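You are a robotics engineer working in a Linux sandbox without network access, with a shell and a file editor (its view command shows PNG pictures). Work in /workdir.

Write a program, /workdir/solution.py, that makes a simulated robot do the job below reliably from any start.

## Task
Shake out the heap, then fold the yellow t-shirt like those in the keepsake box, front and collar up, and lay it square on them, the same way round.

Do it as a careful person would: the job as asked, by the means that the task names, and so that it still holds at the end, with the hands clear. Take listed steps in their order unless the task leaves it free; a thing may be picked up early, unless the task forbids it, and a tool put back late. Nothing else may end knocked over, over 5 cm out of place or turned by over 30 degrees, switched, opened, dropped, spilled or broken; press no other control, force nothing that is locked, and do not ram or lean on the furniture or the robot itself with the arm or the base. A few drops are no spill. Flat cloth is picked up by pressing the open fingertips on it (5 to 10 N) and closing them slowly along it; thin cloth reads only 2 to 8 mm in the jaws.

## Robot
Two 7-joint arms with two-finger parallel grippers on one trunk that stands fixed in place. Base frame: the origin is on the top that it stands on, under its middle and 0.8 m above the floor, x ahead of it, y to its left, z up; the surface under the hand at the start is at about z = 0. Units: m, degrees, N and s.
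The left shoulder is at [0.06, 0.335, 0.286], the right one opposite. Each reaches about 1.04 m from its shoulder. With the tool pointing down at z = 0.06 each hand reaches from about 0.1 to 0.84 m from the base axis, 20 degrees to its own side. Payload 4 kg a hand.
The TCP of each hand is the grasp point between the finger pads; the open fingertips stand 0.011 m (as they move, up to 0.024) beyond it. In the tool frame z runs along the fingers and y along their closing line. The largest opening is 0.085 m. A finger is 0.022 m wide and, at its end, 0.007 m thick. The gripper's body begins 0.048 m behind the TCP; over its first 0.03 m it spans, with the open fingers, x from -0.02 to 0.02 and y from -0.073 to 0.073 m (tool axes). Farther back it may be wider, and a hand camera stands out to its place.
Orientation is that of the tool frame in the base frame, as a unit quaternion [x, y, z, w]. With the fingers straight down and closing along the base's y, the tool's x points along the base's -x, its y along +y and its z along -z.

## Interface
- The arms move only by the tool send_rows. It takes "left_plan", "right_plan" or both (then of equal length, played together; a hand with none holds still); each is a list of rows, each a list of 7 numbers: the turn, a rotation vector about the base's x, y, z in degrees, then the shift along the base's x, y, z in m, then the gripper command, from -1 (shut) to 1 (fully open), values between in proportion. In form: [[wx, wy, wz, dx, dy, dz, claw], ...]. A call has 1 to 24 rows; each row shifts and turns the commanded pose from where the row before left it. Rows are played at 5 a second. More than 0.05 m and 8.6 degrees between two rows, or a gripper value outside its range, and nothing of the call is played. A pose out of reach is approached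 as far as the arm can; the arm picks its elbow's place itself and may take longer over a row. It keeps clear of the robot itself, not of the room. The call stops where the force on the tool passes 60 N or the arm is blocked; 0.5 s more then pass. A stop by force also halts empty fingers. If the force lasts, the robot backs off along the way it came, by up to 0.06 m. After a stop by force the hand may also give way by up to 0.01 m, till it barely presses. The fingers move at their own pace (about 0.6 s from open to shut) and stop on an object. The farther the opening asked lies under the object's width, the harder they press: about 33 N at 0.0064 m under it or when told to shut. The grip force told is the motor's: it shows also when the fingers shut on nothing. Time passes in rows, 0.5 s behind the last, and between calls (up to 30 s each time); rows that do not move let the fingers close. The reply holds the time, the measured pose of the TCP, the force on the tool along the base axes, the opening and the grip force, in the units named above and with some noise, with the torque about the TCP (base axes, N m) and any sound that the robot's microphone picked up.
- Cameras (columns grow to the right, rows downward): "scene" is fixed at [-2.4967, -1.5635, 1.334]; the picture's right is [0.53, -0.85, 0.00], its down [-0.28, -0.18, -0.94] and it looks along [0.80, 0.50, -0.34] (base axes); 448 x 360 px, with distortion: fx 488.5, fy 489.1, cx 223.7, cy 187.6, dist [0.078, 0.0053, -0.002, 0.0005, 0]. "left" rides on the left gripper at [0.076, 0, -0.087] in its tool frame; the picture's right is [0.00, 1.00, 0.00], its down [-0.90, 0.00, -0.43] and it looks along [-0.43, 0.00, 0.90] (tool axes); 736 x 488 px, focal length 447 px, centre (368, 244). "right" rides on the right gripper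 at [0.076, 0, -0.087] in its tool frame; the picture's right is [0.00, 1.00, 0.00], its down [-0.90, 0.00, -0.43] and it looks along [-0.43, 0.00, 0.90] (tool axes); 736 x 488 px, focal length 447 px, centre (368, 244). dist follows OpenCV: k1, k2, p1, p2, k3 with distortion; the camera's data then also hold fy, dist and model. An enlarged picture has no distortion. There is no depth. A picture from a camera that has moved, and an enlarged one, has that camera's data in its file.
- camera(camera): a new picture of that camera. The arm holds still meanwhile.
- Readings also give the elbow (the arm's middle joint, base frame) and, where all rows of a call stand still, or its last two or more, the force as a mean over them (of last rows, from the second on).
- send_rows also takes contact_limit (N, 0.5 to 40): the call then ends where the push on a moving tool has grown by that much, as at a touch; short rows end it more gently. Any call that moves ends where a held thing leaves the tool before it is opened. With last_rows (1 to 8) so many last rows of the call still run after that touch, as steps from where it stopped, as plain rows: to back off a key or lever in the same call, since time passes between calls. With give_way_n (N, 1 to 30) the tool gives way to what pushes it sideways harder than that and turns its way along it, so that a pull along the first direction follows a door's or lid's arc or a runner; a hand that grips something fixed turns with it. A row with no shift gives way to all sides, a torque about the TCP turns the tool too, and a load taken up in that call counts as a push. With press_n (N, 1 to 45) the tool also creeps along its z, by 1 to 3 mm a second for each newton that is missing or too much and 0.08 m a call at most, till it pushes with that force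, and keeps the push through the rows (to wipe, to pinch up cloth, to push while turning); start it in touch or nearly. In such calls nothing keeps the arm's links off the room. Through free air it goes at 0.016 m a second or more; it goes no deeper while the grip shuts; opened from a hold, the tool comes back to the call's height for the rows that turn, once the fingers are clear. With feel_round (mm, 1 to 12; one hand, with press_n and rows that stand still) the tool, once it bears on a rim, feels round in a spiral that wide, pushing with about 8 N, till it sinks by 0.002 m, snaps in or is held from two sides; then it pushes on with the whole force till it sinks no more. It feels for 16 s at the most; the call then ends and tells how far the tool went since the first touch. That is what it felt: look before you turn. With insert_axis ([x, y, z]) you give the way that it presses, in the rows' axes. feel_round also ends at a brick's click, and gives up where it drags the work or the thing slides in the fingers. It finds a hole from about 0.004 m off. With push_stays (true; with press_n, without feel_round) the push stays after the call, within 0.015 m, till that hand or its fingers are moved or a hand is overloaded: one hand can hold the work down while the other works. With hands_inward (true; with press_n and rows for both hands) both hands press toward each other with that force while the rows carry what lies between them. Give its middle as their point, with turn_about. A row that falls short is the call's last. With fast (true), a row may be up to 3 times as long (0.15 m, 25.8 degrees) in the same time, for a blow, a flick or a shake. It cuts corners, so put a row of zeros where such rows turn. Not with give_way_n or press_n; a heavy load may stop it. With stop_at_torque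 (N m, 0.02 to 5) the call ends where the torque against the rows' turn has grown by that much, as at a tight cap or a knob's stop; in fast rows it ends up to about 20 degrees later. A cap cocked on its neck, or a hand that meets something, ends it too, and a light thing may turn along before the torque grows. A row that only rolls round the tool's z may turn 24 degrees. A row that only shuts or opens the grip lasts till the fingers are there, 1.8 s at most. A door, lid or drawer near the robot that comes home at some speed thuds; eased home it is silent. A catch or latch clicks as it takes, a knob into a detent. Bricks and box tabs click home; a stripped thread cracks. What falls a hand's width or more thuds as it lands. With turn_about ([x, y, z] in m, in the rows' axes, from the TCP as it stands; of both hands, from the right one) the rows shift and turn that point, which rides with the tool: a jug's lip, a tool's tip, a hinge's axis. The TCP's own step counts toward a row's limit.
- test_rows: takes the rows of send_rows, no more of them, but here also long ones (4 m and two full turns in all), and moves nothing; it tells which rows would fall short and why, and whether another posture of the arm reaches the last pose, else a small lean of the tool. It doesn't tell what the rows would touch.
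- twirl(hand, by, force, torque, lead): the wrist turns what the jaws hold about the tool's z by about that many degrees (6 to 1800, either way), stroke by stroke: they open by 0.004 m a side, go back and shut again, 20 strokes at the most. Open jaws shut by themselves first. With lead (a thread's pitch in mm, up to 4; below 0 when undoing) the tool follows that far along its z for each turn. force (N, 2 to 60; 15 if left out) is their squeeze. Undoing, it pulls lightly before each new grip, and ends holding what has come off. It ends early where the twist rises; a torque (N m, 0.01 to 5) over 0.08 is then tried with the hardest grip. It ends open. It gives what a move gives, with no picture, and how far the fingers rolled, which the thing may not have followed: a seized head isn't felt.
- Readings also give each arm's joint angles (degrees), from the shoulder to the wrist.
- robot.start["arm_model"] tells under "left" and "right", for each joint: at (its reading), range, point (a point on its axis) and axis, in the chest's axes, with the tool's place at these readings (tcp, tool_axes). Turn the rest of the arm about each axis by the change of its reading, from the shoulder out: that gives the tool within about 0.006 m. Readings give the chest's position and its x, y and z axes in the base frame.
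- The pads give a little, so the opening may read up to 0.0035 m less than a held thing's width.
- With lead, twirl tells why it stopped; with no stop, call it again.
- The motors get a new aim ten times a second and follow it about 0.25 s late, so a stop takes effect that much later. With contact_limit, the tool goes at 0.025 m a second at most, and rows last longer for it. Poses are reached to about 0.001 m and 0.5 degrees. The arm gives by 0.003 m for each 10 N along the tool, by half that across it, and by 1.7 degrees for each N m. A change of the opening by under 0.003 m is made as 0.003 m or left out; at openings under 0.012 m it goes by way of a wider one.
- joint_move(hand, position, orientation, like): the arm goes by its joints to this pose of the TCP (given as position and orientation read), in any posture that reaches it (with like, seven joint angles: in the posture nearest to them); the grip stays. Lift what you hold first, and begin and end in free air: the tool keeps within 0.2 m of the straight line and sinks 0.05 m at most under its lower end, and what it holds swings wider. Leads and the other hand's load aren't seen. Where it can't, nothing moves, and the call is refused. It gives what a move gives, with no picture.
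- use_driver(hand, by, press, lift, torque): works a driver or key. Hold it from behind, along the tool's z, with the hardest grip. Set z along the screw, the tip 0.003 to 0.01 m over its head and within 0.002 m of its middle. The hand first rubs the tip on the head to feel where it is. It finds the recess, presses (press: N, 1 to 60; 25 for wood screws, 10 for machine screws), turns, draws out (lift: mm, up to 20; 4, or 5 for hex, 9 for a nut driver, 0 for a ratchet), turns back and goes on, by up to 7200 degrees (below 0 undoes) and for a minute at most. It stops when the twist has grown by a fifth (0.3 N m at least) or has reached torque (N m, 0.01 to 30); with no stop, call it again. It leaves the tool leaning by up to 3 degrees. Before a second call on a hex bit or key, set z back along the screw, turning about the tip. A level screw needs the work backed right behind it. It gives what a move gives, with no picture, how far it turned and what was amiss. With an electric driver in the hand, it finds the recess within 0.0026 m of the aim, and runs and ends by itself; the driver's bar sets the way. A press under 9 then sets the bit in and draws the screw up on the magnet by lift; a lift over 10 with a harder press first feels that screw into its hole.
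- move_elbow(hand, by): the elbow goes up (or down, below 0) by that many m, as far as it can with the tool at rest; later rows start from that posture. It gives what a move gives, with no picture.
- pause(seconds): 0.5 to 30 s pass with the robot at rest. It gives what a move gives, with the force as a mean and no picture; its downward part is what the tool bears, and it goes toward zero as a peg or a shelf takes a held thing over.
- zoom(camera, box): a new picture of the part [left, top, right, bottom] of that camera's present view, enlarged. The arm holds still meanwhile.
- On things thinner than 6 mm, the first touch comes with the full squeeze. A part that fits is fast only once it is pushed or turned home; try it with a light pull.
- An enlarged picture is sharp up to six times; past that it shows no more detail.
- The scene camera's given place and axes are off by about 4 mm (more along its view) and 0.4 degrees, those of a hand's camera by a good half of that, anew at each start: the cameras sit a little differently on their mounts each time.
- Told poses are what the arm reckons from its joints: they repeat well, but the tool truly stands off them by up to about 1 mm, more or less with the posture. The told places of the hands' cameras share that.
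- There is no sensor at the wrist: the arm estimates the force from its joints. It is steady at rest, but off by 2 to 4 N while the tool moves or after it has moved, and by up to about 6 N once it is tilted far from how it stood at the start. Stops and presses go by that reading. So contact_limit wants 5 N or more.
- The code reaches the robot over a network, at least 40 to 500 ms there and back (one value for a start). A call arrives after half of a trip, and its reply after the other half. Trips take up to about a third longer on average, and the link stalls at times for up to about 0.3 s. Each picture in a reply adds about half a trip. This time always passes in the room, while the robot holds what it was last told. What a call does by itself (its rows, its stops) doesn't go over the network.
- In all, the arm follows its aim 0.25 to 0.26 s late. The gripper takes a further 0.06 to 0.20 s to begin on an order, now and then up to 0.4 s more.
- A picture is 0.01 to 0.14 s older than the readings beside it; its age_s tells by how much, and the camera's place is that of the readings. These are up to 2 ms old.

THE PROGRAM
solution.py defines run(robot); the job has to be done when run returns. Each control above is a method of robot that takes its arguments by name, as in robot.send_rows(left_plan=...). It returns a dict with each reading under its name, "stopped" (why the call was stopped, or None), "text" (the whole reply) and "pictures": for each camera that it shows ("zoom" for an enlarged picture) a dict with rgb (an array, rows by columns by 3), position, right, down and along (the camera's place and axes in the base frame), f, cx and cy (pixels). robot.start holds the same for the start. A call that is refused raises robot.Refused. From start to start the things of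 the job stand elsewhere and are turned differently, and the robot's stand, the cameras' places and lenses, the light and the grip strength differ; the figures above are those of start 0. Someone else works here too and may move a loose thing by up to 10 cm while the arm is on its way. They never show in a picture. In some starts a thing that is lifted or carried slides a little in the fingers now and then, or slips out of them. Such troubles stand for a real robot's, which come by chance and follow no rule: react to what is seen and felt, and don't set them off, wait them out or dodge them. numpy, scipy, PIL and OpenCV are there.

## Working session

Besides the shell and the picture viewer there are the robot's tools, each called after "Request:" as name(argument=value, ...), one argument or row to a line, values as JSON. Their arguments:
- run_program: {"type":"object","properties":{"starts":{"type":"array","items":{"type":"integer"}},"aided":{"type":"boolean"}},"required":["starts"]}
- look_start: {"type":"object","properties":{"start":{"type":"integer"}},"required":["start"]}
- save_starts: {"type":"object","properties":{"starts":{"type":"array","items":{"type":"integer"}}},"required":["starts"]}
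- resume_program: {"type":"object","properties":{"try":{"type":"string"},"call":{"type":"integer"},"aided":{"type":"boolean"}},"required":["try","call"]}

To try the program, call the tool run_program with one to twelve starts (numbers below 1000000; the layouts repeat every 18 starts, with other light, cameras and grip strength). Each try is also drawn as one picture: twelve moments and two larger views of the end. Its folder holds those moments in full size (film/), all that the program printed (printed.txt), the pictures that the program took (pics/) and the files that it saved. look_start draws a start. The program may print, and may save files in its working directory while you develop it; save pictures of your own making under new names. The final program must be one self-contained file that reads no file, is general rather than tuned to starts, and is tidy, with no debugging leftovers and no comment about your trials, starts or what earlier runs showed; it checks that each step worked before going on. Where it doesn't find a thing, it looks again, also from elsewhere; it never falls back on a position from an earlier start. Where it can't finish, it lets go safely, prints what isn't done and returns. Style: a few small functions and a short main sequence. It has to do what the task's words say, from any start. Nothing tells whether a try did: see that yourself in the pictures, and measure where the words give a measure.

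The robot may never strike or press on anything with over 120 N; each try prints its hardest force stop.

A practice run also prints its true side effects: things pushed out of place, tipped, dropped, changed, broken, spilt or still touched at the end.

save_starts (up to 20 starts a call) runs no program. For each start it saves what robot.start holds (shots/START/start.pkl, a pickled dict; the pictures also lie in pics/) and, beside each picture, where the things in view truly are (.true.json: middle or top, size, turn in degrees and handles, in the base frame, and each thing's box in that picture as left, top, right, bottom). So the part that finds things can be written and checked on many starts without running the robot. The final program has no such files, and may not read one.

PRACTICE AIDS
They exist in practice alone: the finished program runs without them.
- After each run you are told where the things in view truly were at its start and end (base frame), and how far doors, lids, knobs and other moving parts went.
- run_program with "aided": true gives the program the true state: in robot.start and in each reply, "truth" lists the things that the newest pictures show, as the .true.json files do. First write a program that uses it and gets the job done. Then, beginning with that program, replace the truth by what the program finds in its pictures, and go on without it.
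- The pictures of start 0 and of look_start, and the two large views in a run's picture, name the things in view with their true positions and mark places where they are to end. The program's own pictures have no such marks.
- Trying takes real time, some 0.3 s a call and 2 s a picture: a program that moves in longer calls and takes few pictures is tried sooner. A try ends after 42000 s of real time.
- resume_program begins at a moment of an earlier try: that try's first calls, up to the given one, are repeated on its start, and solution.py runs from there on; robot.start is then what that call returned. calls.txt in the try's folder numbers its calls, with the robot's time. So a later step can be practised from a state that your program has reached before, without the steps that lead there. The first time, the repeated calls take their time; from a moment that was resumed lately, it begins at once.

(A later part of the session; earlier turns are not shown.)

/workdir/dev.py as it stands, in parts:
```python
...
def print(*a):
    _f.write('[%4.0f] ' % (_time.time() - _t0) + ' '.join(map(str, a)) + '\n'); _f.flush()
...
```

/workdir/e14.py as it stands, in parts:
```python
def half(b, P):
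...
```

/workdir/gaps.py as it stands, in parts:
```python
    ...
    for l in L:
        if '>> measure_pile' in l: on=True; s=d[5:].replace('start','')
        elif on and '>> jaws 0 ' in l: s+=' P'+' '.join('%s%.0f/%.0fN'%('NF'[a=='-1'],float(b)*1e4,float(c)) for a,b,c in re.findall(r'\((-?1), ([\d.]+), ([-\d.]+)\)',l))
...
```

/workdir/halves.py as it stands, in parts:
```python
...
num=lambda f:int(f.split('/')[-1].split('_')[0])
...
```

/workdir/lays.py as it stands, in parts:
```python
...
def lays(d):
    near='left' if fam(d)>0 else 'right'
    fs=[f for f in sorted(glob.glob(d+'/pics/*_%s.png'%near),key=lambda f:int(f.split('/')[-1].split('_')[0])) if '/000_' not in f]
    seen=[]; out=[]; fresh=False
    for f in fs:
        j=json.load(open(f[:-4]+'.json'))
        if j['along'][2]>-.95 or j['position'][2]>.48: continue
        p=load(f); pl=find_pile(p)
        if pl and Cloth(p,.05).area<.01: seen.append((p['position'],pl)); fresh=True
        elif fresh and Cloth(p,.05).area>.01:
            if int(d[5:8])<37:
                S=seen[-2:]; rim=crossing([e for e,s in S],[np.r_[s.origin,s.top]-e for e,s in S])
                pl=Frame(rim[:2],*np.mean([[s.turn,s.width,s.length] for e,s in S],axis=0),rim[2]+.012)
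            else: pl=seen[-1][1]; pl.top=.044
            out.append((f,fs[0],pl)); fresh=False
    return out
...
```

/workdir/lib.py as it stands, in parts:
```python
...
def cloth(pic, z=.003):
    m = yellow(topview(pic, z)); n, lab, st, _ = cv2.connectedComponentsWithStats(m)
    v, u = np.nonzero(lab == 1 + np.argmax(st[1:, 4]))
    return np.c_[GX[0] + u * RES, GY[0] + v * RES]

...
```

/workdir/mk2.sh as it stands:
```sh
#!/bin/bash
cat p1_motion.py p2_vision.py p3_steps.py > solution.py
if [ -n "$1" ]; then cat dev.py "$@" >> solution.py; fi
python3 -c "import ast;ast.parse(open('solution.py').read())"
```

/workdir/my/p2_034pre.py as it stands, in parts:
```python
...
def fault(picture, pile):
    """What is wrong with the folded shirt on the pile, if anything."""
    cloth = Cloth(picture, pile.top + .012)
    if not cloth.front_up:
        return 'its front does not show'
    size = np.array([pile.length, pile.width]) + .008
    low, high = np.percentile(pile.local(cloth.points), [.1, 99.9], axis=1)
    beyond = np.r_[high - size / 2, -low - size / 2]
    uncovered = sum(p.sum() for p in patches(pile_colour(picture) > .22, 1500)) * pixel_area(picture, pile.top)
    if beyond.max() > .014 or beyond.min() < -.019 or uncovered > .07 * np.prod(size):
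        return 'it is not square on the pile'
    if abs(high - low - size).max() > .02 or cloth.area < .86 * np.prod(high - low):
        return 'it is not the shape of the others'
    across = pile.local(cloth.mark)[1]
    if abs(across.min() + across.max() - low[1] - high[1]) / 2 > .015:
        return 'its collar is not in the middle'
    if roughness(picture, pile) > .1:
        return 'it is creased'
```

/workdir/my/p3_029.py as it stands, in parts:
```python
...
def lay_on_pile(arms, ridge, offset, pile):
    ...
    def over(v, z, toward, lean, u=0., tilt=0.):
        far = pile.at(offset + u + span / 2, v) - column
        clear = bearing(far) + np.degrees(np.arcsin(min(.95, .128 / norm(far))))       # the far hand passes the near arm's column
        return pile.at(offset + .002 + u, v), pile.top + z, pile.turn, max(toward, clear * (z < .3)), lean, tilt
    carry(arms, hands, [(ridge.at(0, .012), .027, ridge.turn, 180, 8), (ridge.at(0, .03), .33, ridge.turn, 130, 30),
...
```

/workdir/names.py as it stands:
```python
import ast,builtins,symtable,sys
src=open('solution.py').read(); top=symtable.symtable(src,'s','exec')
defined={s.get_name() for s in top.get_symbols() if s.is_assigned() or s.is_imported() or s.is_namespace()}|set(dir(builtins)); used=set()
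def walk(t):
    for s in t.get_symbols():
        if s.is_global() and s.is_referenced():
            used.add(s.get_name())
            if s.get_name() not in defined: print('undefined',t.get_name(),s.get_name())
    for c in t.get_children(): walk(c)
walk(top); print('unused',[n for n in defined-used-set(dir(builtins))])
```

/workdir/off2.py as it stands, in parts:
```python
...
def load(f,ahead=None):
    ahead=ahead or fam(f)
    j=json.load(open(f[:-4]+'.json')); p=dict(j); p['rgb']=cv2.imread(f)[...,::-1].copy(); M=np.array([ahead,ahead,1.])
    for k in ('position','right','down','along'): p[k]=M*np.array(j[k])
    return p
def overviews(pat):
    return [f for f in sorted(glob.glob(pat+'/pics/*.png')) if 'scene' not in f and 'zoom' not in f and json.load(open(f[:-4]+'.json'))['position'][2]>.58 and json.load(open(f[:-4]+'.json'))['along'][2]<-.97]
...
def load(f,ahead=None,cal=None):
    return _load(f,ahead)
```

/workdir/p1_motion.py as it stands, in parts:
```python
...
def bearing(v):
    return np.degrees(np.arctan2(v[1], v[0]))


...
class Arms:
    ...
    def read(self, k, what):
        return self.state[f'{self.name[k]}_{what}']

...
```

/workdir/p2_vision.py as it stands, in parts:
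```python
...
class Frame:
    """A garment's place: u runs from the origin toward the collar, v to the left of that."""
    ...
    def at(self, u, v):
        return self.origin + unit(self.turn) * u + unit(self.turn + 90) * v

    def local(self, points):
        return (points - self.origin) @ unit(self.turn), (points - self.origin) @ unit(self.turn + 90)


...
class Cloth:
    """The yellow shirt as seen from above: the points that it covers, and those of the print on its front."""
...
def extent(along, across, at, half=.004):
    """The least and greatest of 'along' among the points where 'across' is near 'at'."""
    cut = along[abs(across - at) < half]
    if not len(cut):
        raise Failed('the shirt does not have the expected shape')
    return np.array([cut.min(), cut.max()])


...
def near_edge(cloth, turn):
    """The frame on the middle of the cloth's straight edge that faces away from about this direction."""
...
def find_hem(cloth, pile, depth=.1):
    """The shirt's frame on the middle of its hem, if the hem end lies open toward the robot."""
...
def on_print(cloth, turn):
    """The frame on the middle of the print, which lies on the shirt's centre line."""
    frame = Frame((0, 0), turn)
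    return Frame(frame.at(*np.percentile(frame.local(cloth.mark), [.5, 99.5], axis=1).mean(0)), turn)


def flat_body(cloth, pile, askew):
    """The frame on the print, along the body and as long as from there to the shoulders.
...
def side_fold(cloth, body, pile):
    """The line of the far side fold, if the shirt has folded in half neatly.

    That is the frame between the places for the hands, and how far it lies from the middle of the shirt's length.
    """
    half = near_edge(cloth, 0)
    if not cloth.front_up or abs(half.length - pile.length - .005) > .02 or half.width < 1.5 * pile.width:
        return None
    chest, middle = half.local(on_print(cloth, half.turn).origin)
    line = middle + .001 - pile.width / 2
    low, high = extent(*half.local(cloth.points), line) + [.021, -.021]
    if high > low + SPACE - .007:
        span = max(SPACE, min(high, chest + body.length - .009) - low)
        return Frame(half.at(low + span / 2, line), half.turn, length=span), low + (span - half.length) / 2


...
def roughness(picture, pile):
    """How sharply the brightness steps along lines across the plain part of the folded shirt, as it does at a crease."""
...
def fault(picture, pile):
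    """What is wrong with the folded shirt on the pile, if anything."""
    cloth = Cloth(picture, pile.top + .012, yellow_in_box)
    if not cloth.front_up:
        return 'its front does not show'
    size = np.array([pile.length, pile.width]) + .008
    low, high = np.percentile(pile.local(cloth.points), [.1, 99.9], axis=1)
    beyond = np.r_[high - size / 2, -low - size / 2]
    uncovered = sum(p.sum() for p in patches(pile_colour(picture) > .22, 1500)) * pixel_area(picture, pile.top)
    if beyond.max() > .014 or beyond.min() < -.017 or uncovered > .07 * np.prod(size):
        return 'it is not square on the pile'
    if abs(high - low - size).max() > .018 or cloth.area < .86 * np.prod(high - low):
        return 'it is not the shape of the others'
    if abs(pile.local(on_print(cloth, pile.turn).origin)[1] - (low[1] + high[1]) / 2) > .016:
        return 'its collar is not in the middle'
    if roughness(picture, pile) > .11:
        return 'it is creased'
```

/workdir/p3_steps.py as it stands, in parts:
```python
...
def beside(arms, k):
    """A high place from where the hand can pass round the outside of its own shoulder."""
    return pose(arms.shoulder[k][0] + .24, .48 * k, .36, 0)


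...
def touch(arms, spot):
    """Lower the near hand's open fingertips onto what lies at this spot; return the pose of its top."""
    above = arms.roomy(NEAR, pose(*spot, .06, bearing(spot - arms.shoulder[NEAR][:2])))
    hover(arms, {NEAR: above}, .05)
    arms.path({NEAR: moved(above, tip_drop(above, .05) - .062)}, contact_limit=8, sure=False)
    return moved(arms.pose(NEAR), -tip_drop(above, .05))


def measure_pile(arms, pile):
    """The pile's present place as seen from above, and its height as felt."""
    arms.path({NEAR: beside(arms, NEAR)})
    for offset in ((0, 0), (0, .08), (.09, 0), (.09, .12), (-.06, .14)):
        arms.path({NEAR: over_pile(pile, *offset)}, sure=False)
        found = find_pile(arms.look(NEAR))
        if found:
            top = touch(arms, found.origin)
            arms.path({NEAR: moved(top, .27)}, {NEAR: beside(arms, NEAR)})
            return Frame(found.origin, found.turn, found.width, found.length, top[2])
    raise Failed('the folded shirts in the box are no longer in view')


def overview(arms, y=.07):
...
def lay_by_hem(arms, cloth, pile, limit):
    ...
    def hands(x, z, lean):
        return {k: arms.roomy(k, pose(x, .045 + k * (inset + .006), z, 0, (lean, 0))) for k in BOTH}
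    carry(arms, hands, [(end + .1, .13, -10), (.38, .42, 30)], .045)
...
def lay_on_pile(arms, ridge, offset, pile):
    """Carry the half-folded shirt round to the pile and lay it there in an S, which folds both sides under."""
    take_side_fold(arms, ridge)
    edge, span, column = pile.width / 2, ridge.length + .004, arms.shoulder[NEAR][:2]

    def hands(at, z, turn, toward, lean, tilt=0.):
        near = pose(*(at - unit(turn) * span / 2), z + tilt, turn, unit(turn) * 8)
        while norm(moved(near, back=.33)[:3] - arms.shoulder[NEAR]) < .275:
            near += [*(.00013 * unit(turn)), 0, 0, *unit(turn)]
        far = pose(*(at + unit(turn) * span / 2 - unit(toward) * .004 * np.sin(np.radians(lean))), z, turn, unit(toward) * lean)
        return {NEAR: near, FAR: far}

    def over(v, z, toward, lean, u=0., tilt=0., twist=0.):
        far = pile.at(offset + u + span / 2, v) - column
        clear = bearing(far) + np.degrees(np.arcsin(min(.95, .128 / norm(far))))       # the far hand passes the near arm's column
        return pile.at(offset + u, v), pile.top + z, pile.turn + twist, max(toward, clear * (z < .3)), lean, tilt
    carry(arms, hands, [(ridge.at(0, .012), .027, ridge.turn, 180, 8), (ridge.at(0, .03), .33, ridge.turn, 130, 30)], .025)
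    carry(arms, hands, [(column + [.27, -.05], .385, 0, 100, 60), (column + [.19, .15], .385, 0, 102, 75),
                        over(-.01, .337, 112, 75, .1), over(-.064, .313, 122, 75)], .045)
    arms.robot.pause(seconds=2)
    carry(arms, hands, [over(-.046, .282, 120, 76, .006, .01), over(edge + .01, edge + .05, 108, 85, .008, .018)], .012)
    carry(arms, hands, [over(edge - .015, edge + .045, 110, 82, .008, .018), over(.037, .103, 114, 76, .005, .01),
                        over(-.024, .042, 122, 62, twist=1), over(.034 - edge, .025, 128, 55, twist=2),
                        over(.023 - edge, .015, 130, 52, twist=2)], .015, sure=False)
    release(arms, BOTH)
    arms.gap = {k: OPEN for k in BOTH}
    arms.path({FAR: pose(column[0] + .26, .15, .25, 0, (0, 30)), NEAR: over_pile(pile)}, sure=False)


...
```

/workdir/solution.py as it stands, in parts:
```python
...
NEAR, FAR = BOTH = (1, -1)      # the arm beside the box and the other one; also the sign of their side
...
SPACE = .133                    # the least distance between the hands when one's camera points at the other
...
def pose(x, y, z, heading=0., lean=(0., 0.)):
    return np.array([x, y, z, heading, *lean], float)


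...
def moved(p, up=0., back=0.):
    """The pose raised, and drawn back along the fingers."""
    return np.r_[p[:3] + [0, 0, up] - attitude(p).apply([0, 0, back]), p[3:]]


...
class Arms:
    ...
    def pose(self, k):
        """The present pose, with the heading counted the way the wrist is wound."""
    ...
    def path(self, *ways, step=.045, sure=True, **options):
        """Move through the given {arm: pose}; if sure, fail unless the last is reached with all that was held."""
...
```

View /workdir/my/a.png

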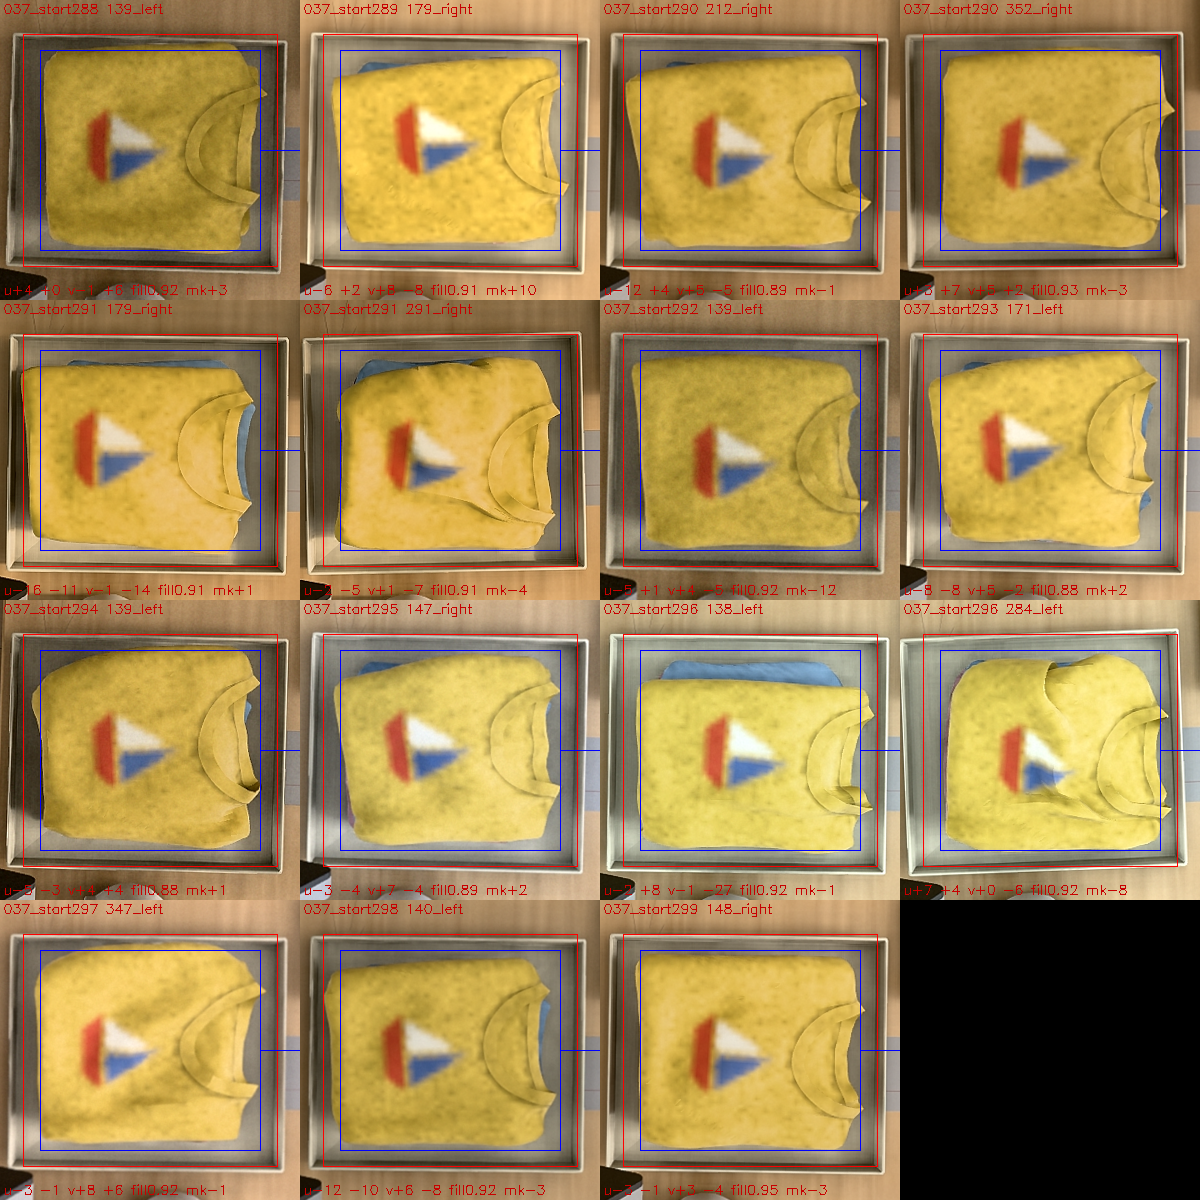

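```bash
cd /workdir && for d in runs/037_start*; do grep -B2 '>> measure_pile' $d/log.txt | grep -E 'touch|>> measure' | sed -E 's/^\[ *[0-9]*\] //; s/STOP stopped in row ([0-9]).* t [0-9.]* \+1:/r\1 /; s/ gap.*//; s/>> measure_pile//' | paste - - | sed "s/^/${d: -3} /"; done; grep -A8 -B3 FAILED runs/037_start297/log.txt | cut -c1-260
```

```text
288 touch:575 r2 [0.078 0.514 0.044][ 84 -1 -12] F[ 0.4 -0.2 0.6]	 [0.078 0.515 0.595 0.169 0.187 0.045]
289 touch:575 r2 [-0.025 0.529 0.044][80 -2 -9] F[ 0.5 -0.8 0.3]	 [-0.025  0.529  1.172  0.171  0.189  0.045]
290 touch:575 r2 [-0.022 0.526 0.043][ 79 -2 -10] F[ 0.1 1.2 -1.4]	 [-0.022  0.525  1.104  0.171  0.189  0.045]
290 touch:575 r3 [-0.021 0.523 0.039][ 78 -2 -10] F[ 0.2 -2.7 6.3]	 [-0.02   0.523 -0.596  0.171  0.189  0.04 ]
291 touch:575 r3 [-0.023 0.524 0.04 ][ 79 -2 -10] F[-0.4 -1.3 2.8]	 [-0.022  0.525  0.898  0.171  0.19   0.042]
291 touch:575 r2 [-0.02  0.523 0.044][ 78 -2 -10] F[-0.4 -0.9 -0.4]	 [-0.019  0.523 -1.155  0.171  0.19   0.045]
292 touch:575 r3 [0.077 0.524 0.039][ 85 -1 -10] F[ 0.3 -2.7 3.5]	 [0.078 0.524 1.38  0.171 0.19  0.04 ]
293 touch:575 r2 [0.076 0.53 0.042][85 -1 -9] F[-1.7 0.7 0.2]	 [0.076 0.53  1.254 0.172 0.19  0.044]
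294 touch:575 r2 [0.073 0.52 0.044][ 86 -1 -11] F[ 0.9 1.6 -0.4]	 [0.072 0.52  1.904 0.171 0.189 0.045]
295 touch:575 r2 [-0.021 0.526 0.043][79 -2 -9] F[ 0.4 -0.7 -1.3]	 [-0.022  0.526  1.311  0.172  0.19   0.045]
296 touch:575 r3 [0.079 0.528 0.039][ 85 -1 -10] F[ 0.3 -0.6 8.4]	 [0.078 0.527 0.729 0.174 0.192 0.04 ]
296 touch:575 r3 [0.083 0.525 0.038][ 83 -1 -10] F[-0.5 0.7 6.4]	 [ 0.082  0.525 -2.204  0.174  0.192  0.04 ]
297 touch:575 r2 [0.026 0.526 0.044][100  2 -10] F[ 0.7 1. -1.4]	 [0.026 0.526 0.963 0.171 0.189 0.045]
298 touch:575 r2 [0.023 0.575 0.042][99 0 -1] F[-1.3 0.2 -1.1]	 [0.023 0.575 0.869 0.169 0.188 0.045]
299 touch:575 r2 [-0.02  0.526 0.044][79 -2 -9] F[-0.3 -0.9 0.3]	 [-0.02   0.526  0.567  0.172  0.19   0.046]
[1353] hover:178 t 167.0 +1:[0.158 0.154 0.04 ][ 3 -21 -1] F[0.9 0.3 0.5] gap0.03 e0.65 q[29, 29, -12, 138, -17, 30, -28] -1:[ 0.168 -0.047 0.04 ][ 4 -10 -1] F[-0.6 -1.2 -1. ] gap0.0295 e0.65 q[50, 30, -13, 127, -4, 30, -54]
[1367] pinch:186 t 168.2 +1:[0.157 0.155 0.006][ 4 -21 -1] F[-1.2 -1.4 8.9] gap0.03 e0.63 q[28, 36, -12, 139, -18, 22, -26] -1:[ 0.168 -0.046 0.005][ 4 -10 -1] F[-3.2 -2. 16.3] gap0.03 e0.63 q[51, 35, -12, 128, -4, 23, -53]
[1401] >> jaws 0 [(1, 0.0065, 11.5), (-1, 0.0073, 15.1)] None
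[1420] carry:619 FAILED the shirt slipped out of a hand t 171.9 +1:[0.212 0.154 0.097][ 1 -12  0] F[ 0. -1.4 -2.9] gap0.0 e0.69 q[33, 17, -6, 132, -9, 42, -32] -1:[ 0.214 -0.059 0.095][ 1 -10  0] F[ 0.1 -1.7 -0.2] gap0.0053 e0.67 q[42, 23, -13, 121, -5, 43, -4
[1420]    goal {1: array([ 0.38 ,  0.152,  0.42 ,  0.   , 30.   ,  0.   ]), -1: array([ 0.38 , -0.062,  0.42 ,  0.   , 30.   ,  0.   ])} ["left joints allow a turn about the tool's z of: [320.0, -230.0]", "right joints allow a turn about the tool's z of: [200.
[1420] Trying again, because the shirt slipped out of a hand
[1453] release:200 t 175.1 +1:[0.228 0.155 0.214][ 1 -13  0] F[ 0.1 -0.1 0.1] gap0.05 e0.70 q[31, 4, -5, 118, -8, 68, -34] -1:[ 0.214 -0.058 0.096][ 1 -10  0] F[-0.4 -1.8 -0.3] gap0.0053 e0.67 q[42, 23, -13, 121, -5, 43, -49]
[1482] put_down:632 t 178.4 +1:[0.341 0.419 0.3 ][0 0 0] F[-1. -0.5 -0.4] gap0.05 e0.71 q[7, -2, 24, 106, 1, 76, 17] -1:[ 0.214 -0.058 0.096][ 1 -10  0] F[-0.5 -1.8 -0.4] gap0.0053 e0.67 q[42, 23, -13, 121, -5, 43, -49]
[1518] put_down:632 t 182.0 +1:[0.341 0.419 0.3 ][0 0 0] F[-1. -0.5 -0.7] gap0.05 e0.71 q[7, -2, 24, 106, 1, 76, 17] -1:[0.28 0.19 0.39][0 0 0] F[ 0.5 -1.5 1. ] gap0.0035 e0.60 q[64, 41, -13, 27, 9, 112, -70]
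[1565] put_down:634 t 185.2 +1:[0.341 0.419 0.3 ][0 0 0] F[-0.8 -0.4 -0.6] gap0.05 e0.71 q[7, -2, 24, 106, 1, 76, 17] -1:[ 0.26 -0.051 0.04 ][0 0 0] F[ 0.5 -0.2 1.3] gap0.0035 e0.65 q[47, 29, -10, 125, 11, 26, -66]
[1584] release:200 t 187.8 +1:[0.341 0.419 0.3 ][0 0 0] F[-0.8 -0.5 -0.5] gap0.05 e0.71 q[7, -2, 24, 106, 1, 76, 17] -1:[ 0.259 -0.051 0.16 ][0 0 0] F[ 0.2 -0.1 -0.5] gap0.05 e0.69 q[42, 14, -14, 116, 5, 50, -60]
[1587] overview:596 t 191.8 +1:[0.419 0.461 0.23 ][0 0 0] F[-0.8 -0.8 1.9] gap0.0853 e0.69 q[3, 14, 29, 102, -8, 66, 28] -1:[0.261 0.049 0.487][90 0 25] F[ 1.5 -1. -0.7] gap0.0853 e0.71 q[30, 2, -20, 74, -15, 85, 38]
```

```bash
cd /workdir && python3 notflat.py '037*' && cp my/a.png my/b.png && python3 halves.py '037*' >/dev/null; python3 - <<'EOF'
import cv2; print(cv2.imread('/workdir/my/a.png').shape, cv2.imread('/workdir/my/b.png').shape)
EOF
```

```text
(1152, 1200, 3) (555, 1576, 3)
```

View /workdir/my/b.png

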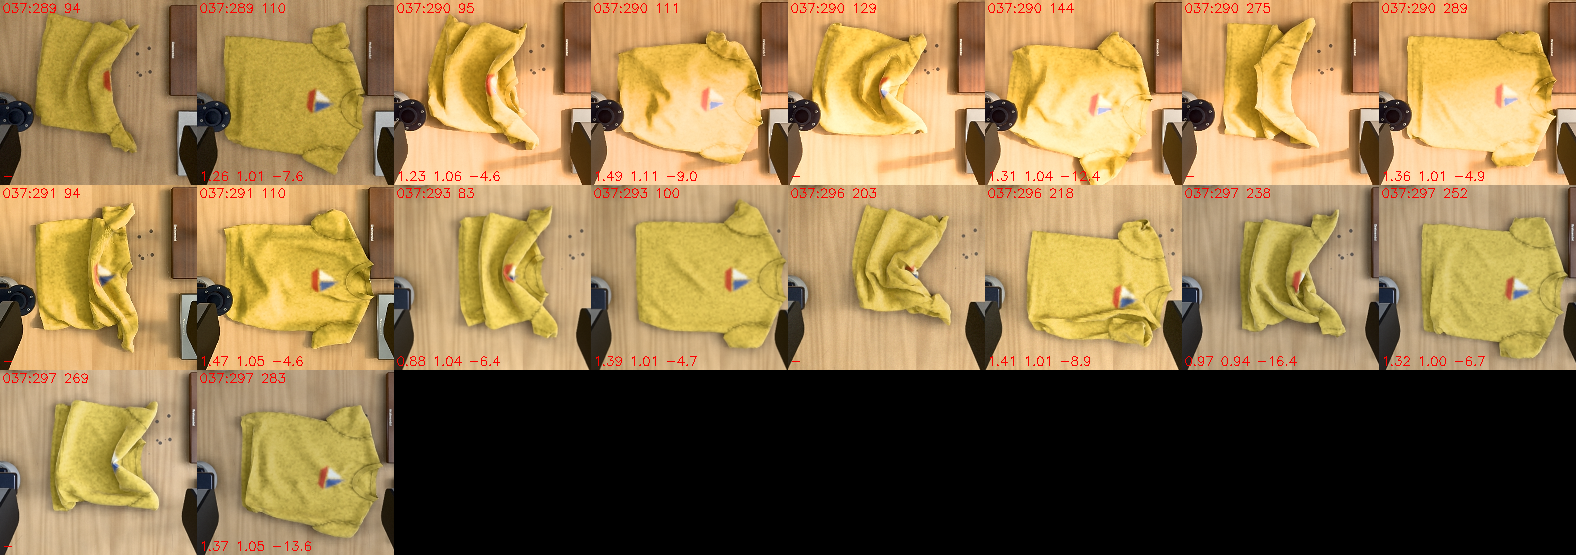

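View /workdir/my/a.png

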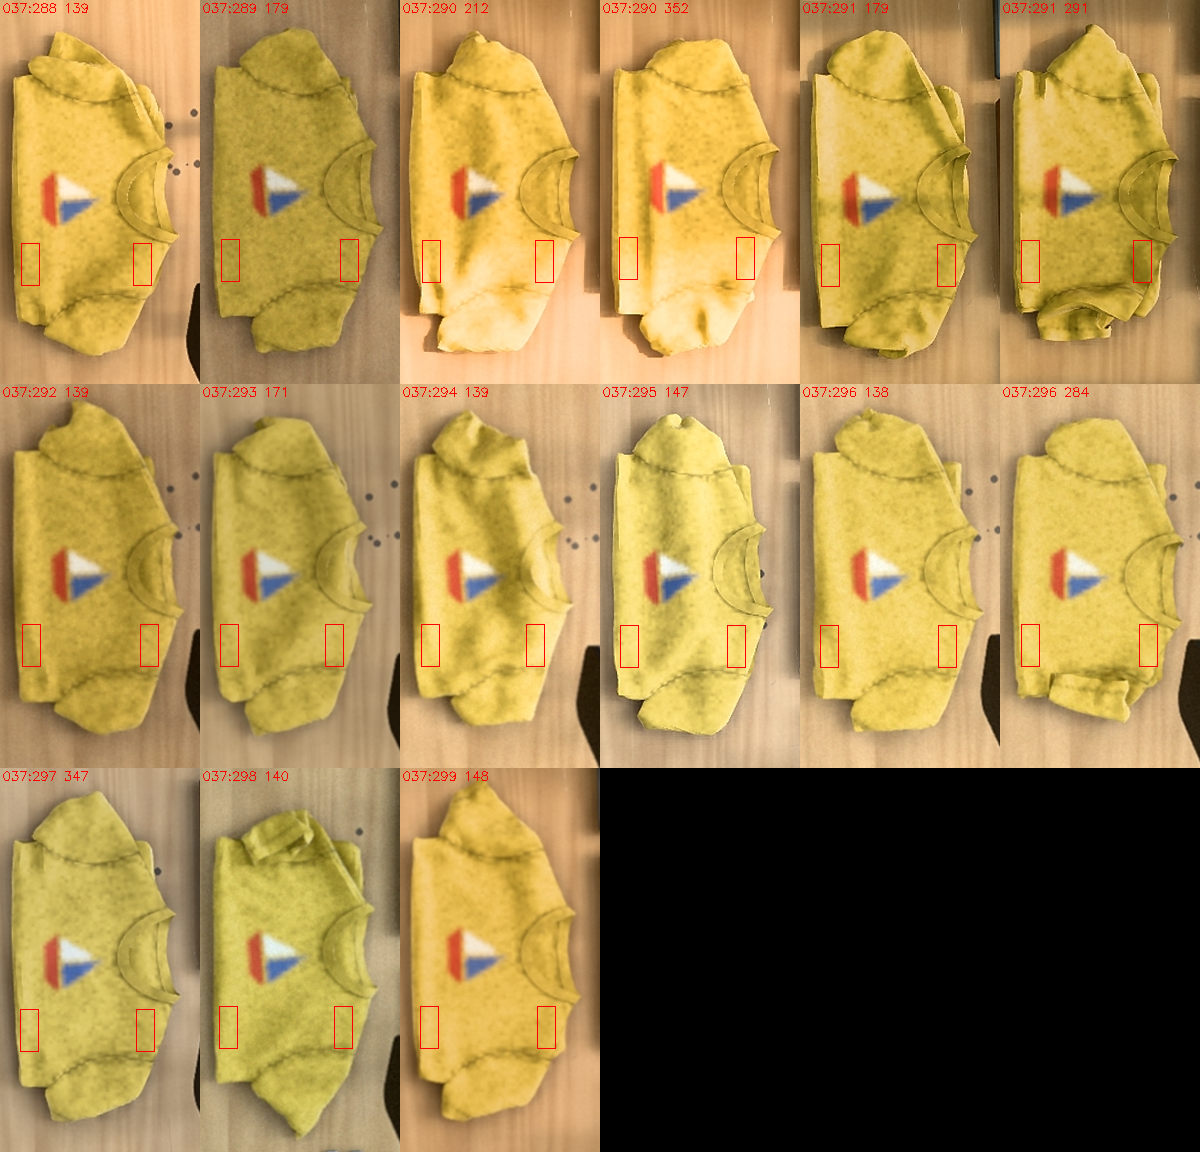

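```bash
cd /workdir && cat > skew.py <<'EOF'
exec(open('halves.py').read().rsplit("if __name__",1)[0])
pile=Frame((0,0),0,.171,.19); R=[]
for d in [x for a in sys.argv[1:] for x in sorted(glob.glob('runs/'+a))]:
    ov=sorted(overviews(d),key=num); i=-1; gaps=None
    for l in open(d+'/log.txt'):
        if '] overview:' in l: i+=1
        if '] carry:' in l: gaps=[float(g) for g in re.findall(r'gap([.0-9]+)',l)]
        if '>> flat_body' in l:
            b,c=(Cloth(load(o),.006) for o in ov[i-1:i+1])
            try: h0,hem=find_hem(b,pile),find_hem(c,pile)
            except Failed: continue
            if not(h0 and hem and c.front_up): continue
            u,v=hem.local(c.points); places=np.linspace(.11,.41,12)*hem.length
            sides=np.array([extent(v,u,x) for x in places]); body=on_print(c,hem.turn)
            bt=bearing(body.origin-hem.at(places.mean(),sides.mean()))
            if abs(bt)>30: continue
            R.append([int(d[5:8]),int(d[-3:]),fam(d),bt-hem.turn,bt,hem.turn,h0.turn,1e3*h0.width,1e3*h0.origin[0],1e3*h0.origin[1],1e3*hem.width,1e3*hem.length,1e3*(hem.at(places.mean(),sides.mean())[1]-.045),1e3*(body.origin[1]-.045),1e3*gaps[0],1e3*gaps[1]])
R=np.array(R); N='run start fam skew body hem turn0 w0 x0 y0 w len waistY printY gapN gapF'.split()
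print(' '.join('%6s'%n for n in N))
for r in R: print(' '.join('%6.1f'%x if i in(3,4,5,6,14,15) else '%6.0f'%x for i,x in enumerate(r)))
print(' '.join('%6.1f'%x for x in R.mean(0))); print(' '.join('%6.1f'%x for x in R.std(0))); print(' '.join('%6.2f'%x for x in np.corrcoef(R.T)[3]))
np.save('my/skew.npy',R)
EOF
python3 skew.py '036*' '037*'
```

```text
   run  start    fam   skew   body    hem  turn0     w0     x0     y0      w    len waistY printY   gapN   gapF
    36    272     -1   -6.3   -0.4    5.9    0.0    294     74     70    268    370     -6     -7    5.3    4.1
    36    272     -1   -6.6   -7.4   -0.8   -0.3    297     98     88    281    378      8    -12    3.6    2.0
    36    272     -1   -2.8   -3.5   -0.7    4.9    287     73     38    281    352     11      3    3.6    3.6
    36    273     -1   -1.4   -4.3   -2.9   -6.9    282     85    113    249    374      0    -11    2.0    2.0
    36    273     -1   -0.1   -2.2   -2.2   -6.9    284     98    106    281    389      1     -5    6.5    6.5
    36    273     -1   -4.7   -1.3    3.4   -3.2    286     89     55    268    335     12      9    3.5    2.5
    36    275      1   -2.4    0.8    3.2   -2.3    283    142     75    289    381     -0      2    5.1    4.8
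    36    275      1  -10.1  -19.9   -9.9    1.0    294    183    107    271    370      8    -41    2.7    2.1
    36    275      1   -7.2    0.5    7.7    2.2    282    145     54    268    352    -11    -10    2.1    5.1
    36    275      1   -5.6   -5.2    0.4   -2.4    288    141     84    292    375     -2    -15    4.8    4.8
    36    275      1    2.5    2.8    0.3    1.5    288    146     50    290    386      6     13    5.1    4.8
    36    277     -1   -4.0   -1.5    2.5  -14.1    282     91    126    275    379     14     10    2.7    2.0
    36    277     -1    2.8    2.2   -0.6    0.6    285     98     50    275    389    -15     -9    2.4    5.6
    36    277     -1   -0.9   -1.2   -0.3    0.6    289     82     49    279    366     13     10    3.2    1.5
    36    279      1    0.7   -1.5   -2.1    1.0    282    135     73    279    386     -5     -9    4.9    5.3
    36    279      1   -1.0   -2.4   -1.4    2.7    284    159    103    293    386      2     -5    3.4    3.0
    36    279      1   -1.1   -0.6    0.5   -0.8    291    139     70    292    347      1     -1    3.4    3.4
    36    279      1   -1.4   -1.5   -0.1   -2.5    290    133     73    289    339      9      5    3.4    4.2
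    36    280      1    8.7    8.4   -0.3   -3.8    295    144     59    294    351     13     30    3.6    3.2
    36    280      1  -17.1  -12.6    4.5    4.5    301    152     87    296    354     -9    -37    2.5    1.4
    36    280      1   -2.3    1.7    4.1   -1.1    284    126     47    271    379     -5     -1    2.5    2.9
    36    280      1   -3.1   -0.4    2.6   -0.2    291    135     55    287    382      4      3    4.7    3.6
    36    281     -1    1.3    2.7    1.5    0.6    292     84     53    285    363     -7     -1    4.9    4.2
    36    281     -1   -0.2   -0.3   -0.0   -6.0    290     86     99    281    390     -2     -3    3.0    5.3
    36    281     -1   -2.0   -0.6    1.4    0.0    292     75     50    288    362     12     10    3.0    2.7
    36    282      1    2.3    0.2   -2.1   -2.2    295    145     78    278    358     -7     -7    1.9    2.7
    36    282      1   -7.9  -11.1   -3.2    3.6    298    163     88    290    378     -3    -31    4.3    3.5
    36    282      1    1.7    2.8    1.1   -6.2    285    147     70    264    346     -1      5    1.9    1.9
    36    282      1    4.0    2.7   -1.3    0.2    291    147     55    289    378     -4      3    3.2    3.5
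    36    283      1   -0.7   -1.4   -0.7   -0.1    295    137     63    289    347      8      5    3.5    3.5
    36    283      1   -4.4   -7.1   -2.8   -2.2    297    160     86    289    373    -19    -37    4.8    3.5
    36    283      1   -9.3   -5.5    3.8    3.2    297    141     50    285    344     18      7    1.9    6.1
    36    283      1   -4.3   -3.1    1.2   -0.1    286    134     67    292    357      0     -7    4.5    4.0
    36    284     -1   -4.3   -2.2    2.1   -1.1    293     87     59    277    355     19     14    4.5    1.7
    36    284     -1   -3.2   -1.3    1.9   -0.4    281    113     80    278    378    -14    -17    2.8    6.4
    36    284     -1    5.6    9.9    4.2   -3.7    296     92     42    258    358      9     32    4.5    2.0
    36    286      1   -7.0  -17.1  -10.1   -0.0    291    161     85    271    379     11    -33    2.7    2.1
    36    286      1   -4.6   -7.5   -2.9   -4.1    281    170     92    275    369     14     -7    2.4    2.1
    36    286      1   -1.2   -2.9   -1.7    1.9    287    146     76    289    383     -1     -9    2.4    2.7
    36    287      1  -22.2  -19.8    2.5    3.3    265    150     86    248    347    -14    -58    2.0    3.6
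    36    287      1   -2.2   -0.9    1.3    0.8    288    165     76    277    371    -12    -15    4.8    4.4
    36    287      1   -2.2   -3.6   -1.4    2.0    284    149     51    279    354      9      1    4.1    2.0
    37    288      1   -1.7   -1.5    0.3  -15.8    280    161    124    281    388      5      1    2.9    3.1
    37    289     -1   -7.6   -7.0    0.6   -6.6    290     99    106    289    365     -3    -21    4.1    3.6
    37    289     -1   -4.9   -5.0   -0.0   -1.4    290     66     47    289    373      2    -11    5.3    3.1
    37    290     -1   -9.0   -4.3    4.7  -17.1    265     97    116    248    369     -9    -18    2.0    2.4
    37    290     -1  -12.4   -8.8    3.6  -10.7    278     73     93    270    353    -15    -32    3.1    2.7
    37    290     -1   -1.1   -0.6    0.5    6.5    275     96     63    262    384      4      2    2.4    2.7
    37    290     -1   -4.9   -4.4    0.5   -2.9    290    110     82    284    386      2     -9    5.4    2.7
    37    290     -1    1.4    3.8    2.4    2.3    284     64     60    271    382      3     13    2.0    4.1
    37    291     -1   -4.6   -4.2    0.4    0.2    282     92     53    264    387      4     -7    2.9    2.6
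    37    291     -1   -4.1   -0.5    3.6  -11.6    280     89     79    273    365     -5     -6    3.2    2.6
    37    291     -1    3.5    3.0   -0.5   -6.3    291    133    109    276    387    -13     -5    1.9    3.5
    37    292      1   -1.6   -2.4   -0.8    0.7    287    157     50    290    391     -6    -13    5.2    2.4
    37    293      1   -4.7   -3.4    1.2    0.9    286    168     61    280    389      4     -5    3.0    2.7
    37    293      1   -2.5   -3.1   -0.6   -5.6    285    125     82    281    387      1     -7    3.0    3.0
    37    294      1   -3.4   -4.3   -1.0   -7.2    281    145     85    274    382      5     -6    2.7    2.1
    37    295     -1   -0.8    1.7    2.5  -12.7    281     96    111    285    381      2      6    2.9    2.9
    37    296      1   -4.0   -2.4    1.6   -7.5    281    147     86    285    384      5     -2    4.8    4.0
    37    296      1   -8.9  -10.9   -2.0  -10.8    265    172    104    267    376    -20    -49    4.8    4.4
    37    296      1    1.9   -0.3   -2.2   -2.1    283    128     55    275    367     -5     -6    2.0    2.4
    37    297      1   -6.7   -7.0   -0.3    2.0    274    150     53    288    380    -10    -28    4.7    4.5
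    37    297      1  -13.6  -13.0    0.6   -4.3    280    132     69    267    366     -7    -38    4.5    3.2
    37    297      1   -3.4   -4.6   -1.2   -1.5    284    106     62    280    387      1    -12    3.2    2.5
    37    298      1   -2.9   -2.9   -0.0    2.8    281    158     78    271    383     11      3    5.2    2.9
    37    299     -1   -2.0   -1.8    0.2   -4.1    289    109     97    282    383     -8    -13    2.1    4.8
  36.4  284.6    0.2   -3.4   -3.0    0.3   -2.3  286.1  124.1   75.2  278.5  371.4    0.2   -7.4    3.5    3.4
   0.5    7.6    1.0    5.0    5.4    2.9    5.0    7.3   31.6   21.9   11.0   14.7    9.0   16.6    1.2    1.2
 -0.11  -0.12  -0.11   1.00   0.85  -0.12  -0.04   0.27  -0.13  -0.25   0.24   0.21   0.21   0.76   0.04   0.09
```

```bash
cd /workdir && cat > reach.py <<'EOF'
exec(open('halves.py').read().rsplit("if __name__",1)[0])
rows=[]
for d in [x for a in sys.argv[1:] for x in sorted(glob.glob('runs/'+a))]:
    ov=sorted(overviews(d),key=num)
    for f,cal,pl in lays(d):
        o=[o for o in ov if num(o)<num(f)]; h=Cloth(load(o[-1]),.006); hf=near_edge(h,0); c=Cloth(load(o[-2]),.006)
        if not h.front_up: continue
        u,v=hf.local(h.points); chest,mid=hf.local(on_print(h,hf.turn).origin)
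        b=flat_body(c,pl,20)
        fr=1e3*np.array([b.local(c.points)[1].min(),b.local(c.points)[1].max()]) if b else [0,0]
        sh=[1e3*extent(*b.local(c.points),k*pl.width/2)[1] for k in (-1,1)] if b else [0,0]
        p=load(f)
        rows.append((1e3*(v.min()-mid),'%s %3d half reach %4.0f %4.0f  flat reach %4.0f %4.0f shoulder %3.0f %3.0f len %.0f rough %.2f %s'%(d[5:].replace('_start',':'),num(f),1e3*(v.min()-mid),1e3*(v.max()-mid),*fr,*sh,1e3*hf.length,roughness(p,pl),fault(p,pl))))
for r in sorted(rows)[::-1]: print(r[1])
EOF
python3 reach.py '034*' '035*' '036*' '037*'
```

```text
034:216 155 half reach -169  201  flat reach -146  204 shoulder 113 105 len 184 rough 0.29 it is not the shape of the others
034:248 147 half reach -174  205  flat reach -170  173 shoulder 112 100 len 193 rough 0.05 None
036:273 323 half reach -175  192  flat reach -166  192 shoulder 109  96 len 212 rough 0.06 it is not square on the pile
037:296 284 half reach -176  188  flat reach -174  178 shoulder 111 103 len 202 rough 0.15 it is creased
034:245 192 half reach -178  204  flat reach -171  191 shoulder 113 110 len 199 rough 0.06 None
037:291 291 half reach -179  200  flat reach -169  192 shoulder 112 112 len 198 rough 0.11 None
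037:294 139 half reach -179  200  flat reach -175  198 shoulder 108 108 len 189 rough 0.09 None
034:244 276 half reach -182  200  flat reach -173  176 shoulder 116 116 len 201 rough 0.14 it is not square on the pile
036:277 302 half reach -183  199  flat reach -174  181 shoulder 112 113 len 196 rough 0.07 None
034:250 144 half reach -184  193  flat reach -169  195 shoulder 115 109 len 192 rough 0.11 it is creased
037:288 139 half reach -187  201  flat reach -178  203 shoulder 116 110 len 197 rough 0.07 None
036:287 298 half reach -187  192  flat reach -176  182 shoulder 117 111 len 196 rough 0.07 it is not square on the pile
037:296 138 half reach -187  202  flat reach -171  189 shoulder  94 103 len 202 rough 0.05 it is not square on the pile
034:237 146 half reach -188  198  flat reach -181  185 shoulder 104 108 len 199 rough 0.06 it is not the shape of the others
037:295 147 half reach -188  195  flat reach -191  183 shoulder 111 110 len 190 rough 0.07 None
037:297 347 half reach -189  205  flat reach -175  199 shoulder 113 114 len 199 rough 0.07 None
037:290 212 half reach -189  194  flat reach -185  188 shoulder 121 119 len 199 rough 0.06 it is not the shape of the others
034:238 252 half reach -190  193  flat reach -191  192 shoulder 108 108 len 196 rough 0.09 None
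037:293 171 half reach -191  191  flat reach -164  188 shoulder 115 107 len 190 rough 0.06 None
037:291 179 half reach -191  204  flat reach -177  183 shoulder 114 108 len 199 rough 0.07 it is not square on the pile
035:252 137 half reach -191  208  flat reach -184  206 shoulder 113 106 len 198 rough 0.07 None
037:292 139 half reach -191  211  flat reach -175  197 shoulder 102 106 len 202 rough 0.06 None
035:258 139 half reach -192  194  flat reach -192  186 shoulder 110 107 len 199 rough 0.09 None
034:236 156 half reach -192  208  flat reach -177  216 shoulder 111 109 len 202 rough 0.20 it is not the shape of the others
036:282 324 half reach -192  201  flat reach -185  196 shoulder 112 111 len 197 rough 0.06 it is not the shape of the others
034:250 263 half reach -193  193  flat reach -173  182 shoulder 115 114 len 190 rough 0.05 None
036:283 327 half reach -193  196  flat reach -190  187 shoulder 117 108 len 202 rough 0.08 None
034:247 146 half reach -194  192  flat reach -186  196 shoulder 110 109 len 198 rough 0.06 its collar is not in the middle
036:284 305 half reach -194  167  flat reach -191  153 shoulder 110 111 len 200 rough 0.06 None
035:253 148 half reach -194  188  flat reach -190  189 shoulder 114 104 len 196 rough 0.07 None
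037:289 179 half reach -195  196  flat reach -175  215 shoulder 106 102 len 203 rough 0.06 None
034:239 309 half reach -195  190  flat reach -177  200 shoulder 103 110 len 195 rough 0.26 it is creased
036:281 302 half reach -195  187  flat reach -189  182 shoulder 111 107 len 201 rough 0.04 None
034:241 148 half reach -196  184  flat reach -188  180 shoulder 116 113 len 197 rough 0.09 None
034:245 301 half reach -196  211  flat reach -169  153 shoulder 109 104 len 198 rough 0.07 None
034:238 138 half reach -197  206  flat reach -191  198 shoulder 109 103 len 197 rough 0.07 None
036:280 330 half reach -197  195  flat reach -179  186 shoulder 114 113 len 196 rough 0.07 it is not the shape of the others
037:299 148 half reach -198  213  flat reach -181  207 shoulder 114 112 len 201 rough 0.06 None
035:255 146 half reach -199  185  flat reach -190  206 shoulder 112 104 len 191 rough 0.06 None
035:254 241 half reach -200  200  flat reach -205  182 shoulder 114 117 len 202 rough 0.06 None
034:241 260 half reach -200  201  flat reach -185  184 shoulder 114 116 len 192 rough 0.23 it is creased
037:290 352 half reach -200  177  flat reach -186  167 shoulder 119 114 len 199 rough 0.06 None
035:267 146 half reach -201  198  flat reach -189  187 shoulder 112 105 len 205 rough 0.07 None
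034:244 136 half reach -202  194  flat reach -192  180 shoulder 114 107 len 189 rough 0.16 it is creased
035:260 139 half reach -203  197  flat reach -184  185 shoulder 109 106 len 204 rough 0.04 it is not square on the pile
036:286 298 half reach -205  184  flat reach -192  183 shoulder 109 114 len 195 rough 0.05 None
035:266 147 half reach -205  202  flat reach -195  198 shoulder 116 106 len 201 rough 0.06 None
036:275 410 half reach -207  194  flat reach -196  181 shoulder 112 111 len 199 rough 0.06 None
035:256 140 half reach -214  197  flat reach -214  187 shoulder 114 108 len 206 rough 0.08 it is not square on the pile
037:298 140 half reach -214  179  flat reach -169  167 shoulder 112 104 len 195 rough 0.07 None
034:243 139 half reach -216  191  flat reach -220  181 shoulder 109 106 len 190 rough 0.05 None
```

```bash
cd /workdir && for i in 1 2 3; do cp p${i}_*.py my/p${i}_037.py; done; python3 - <<'EOF'
def sub(f,*pairs):
    p=open(f).read()
    for a,b in pairs:
        assert p.count(a)==1,(a,p.count(a)); p=p.replace(a,b)
    open(f,'w').write(p)
sub('p2_vision.py',
('''    """The line of the far side fold, if the shirt has folded in half neatly.
''','''    """The line of the far side fold, if the shirt has folded in half neatly with that sleeve lying out flat.
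'''),
('''    low, high = extent(*half.local(cloth.points), line) + [.021, -.021]
    if high > low + SPACE - .007:
''','''    u, v = half.local(cloth.points)
    low, high = extent(u, v, line) + [.021, -.021]
    if high > low + SPACE - .007 and middle - v.min() > 1.055 * pile.width:
'''),
("abs(high - low - size).max() > .018","abs(high - low - size).max() > .02"),
("roughness(picture, pile) > .11","roughness(picture, pile) > .1"))
sub('p3_steps.py',
('''            top = touch(arms, found.origin)
            arms.path({NEAR: moved(top, .27)}, {NEAR: beside(arms, NEAR)})
            return Frame(found.origin, found.turn, found.width, found.length, top[2])
''','''            top = touch(arms, found.origin)
            dent = .0007 * arms.read(NEAR, 'contact_force')[2]
            arms.path({NEAR: moved(top, .27)}, {NEAR: beside(arms, NEAR)})
            middle = found.at(.003, 0)          # the collar's points stand out beyond the oblong
            return Frame(middle, found.turn, found.width, found.length, top[2] + dent)
'''),
("pose(x, .045 + k * (inset + .006), z, 0, (lean, 0))","pose(x, .045 + .022 * z + k * (inset + .006), z, 0, (lean, 0))"),
("pile.at(offset + u, v), pile.top","pile.at(offset + .002 + u, v), pile.top"),
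("[over(-.046, .282, 120, 76, .006, .01), over(edge + .01, edge + .05, 108, 85, .008, .018)]","[over(-.045, .284, 120, 76, .006, .01), over(edge + .012, edge + .052, 108, 85, .008, .021)]"),
("[over(edge - .015, edge + .045, 110, 82, .008, .018), over(.037, .103, 114, 76, .005, .01),","[over(edge - .013, edge + .047, 110, 82, .008, .021), over(.038, .104, 114, 76, .005, .011),"))
sub('lays.py',("pl=seen[-1][1]; pl.top=.044","pl=seen[-1][1]; pl.top=.045; pl.origin=pl.at(.003,0)"))
EOF
./mk2.sh && python3 names.py && wc -l solution.py && tail -42 solution.py && grep -n "log.txt\|imwrite\|open(" solution.py; awk '{ if (length($0)>140) print NR": "length($0) }' solution.py; python3 lays.py '037*' | grep -v '^runs' | cut -d' ' -f14-
```

```text
unused ['run']
880 solution.py
            cloth = find_shirt(arms, pile)
            line = side_fold(cloth, body, pile)
            if line:
                lay_on_pile(arms, *line, pile)
                return fault(arms.look(NEAR), pile)
        turned = cloth.front_up and abs(cloth.mark[:, 1].mean() - cloth.points[:, 1].mean()) > .04
        if turned or arms.state['t'] > PATIENCE:
            break
        if cloth.front_up:
            lay_by_sleeves(arms, cloth, outermost(cloth), limit)
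        else:
            shake_out(arms, cloth, pile, limit, outermost(cloth)[FAR])
    raise Failed('the shirt would not lie flat')


# ---------------------------------------------------------------- the job

def work(arms, pile):
    """Shake out and fold the shirt till it lies neatly on the pile; return what is still amiss, if anything."""
    limit = free_limit(overview(arms))
    while arms.state['t'] < PATIENCE:
        try:
            shake_out(arms, find_shirt(arms, pile), pile, limit)
            amiss = fold(arms, pile, limit)
            if not amiss or arms.state['t'] > .6 * PATIENCE:
                return amiss
            print('Doing it again, because', amiss)
        except Failed as why:
            print('Trying again, because', why)
            put_down(arms)
    return 'it would not lie flat and fold neatly'


def run(robot):
    arms = Arms(robot)
    try:
        amiss = work(arms, find_box(arms))
    except (Failed, robot.Refused) as why:
        amiss = why
        put_down(arms)
    print(f'Not done: the yellow t-shirt is not neatly folded on the pile, because {amiss}.' if amiss
          else 'The yellow t-shirt lies folded on the pile.')
rough 0.07 None
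rough 0.06 None
rough 0.06 it is not square on the pile
rough 0.06 None
rough 0.07 it is not square on the pile
rough 0.11 it is creased
rough 0.06 None
rough 0.06 None
rough 0.09 None
rough 0.07 None
rough 0.05 it is not square on the pile
rough 0.15 it is creased
rough 0.08 None
rough 0.07 it is not square on the pile
rough 0.06 None
```

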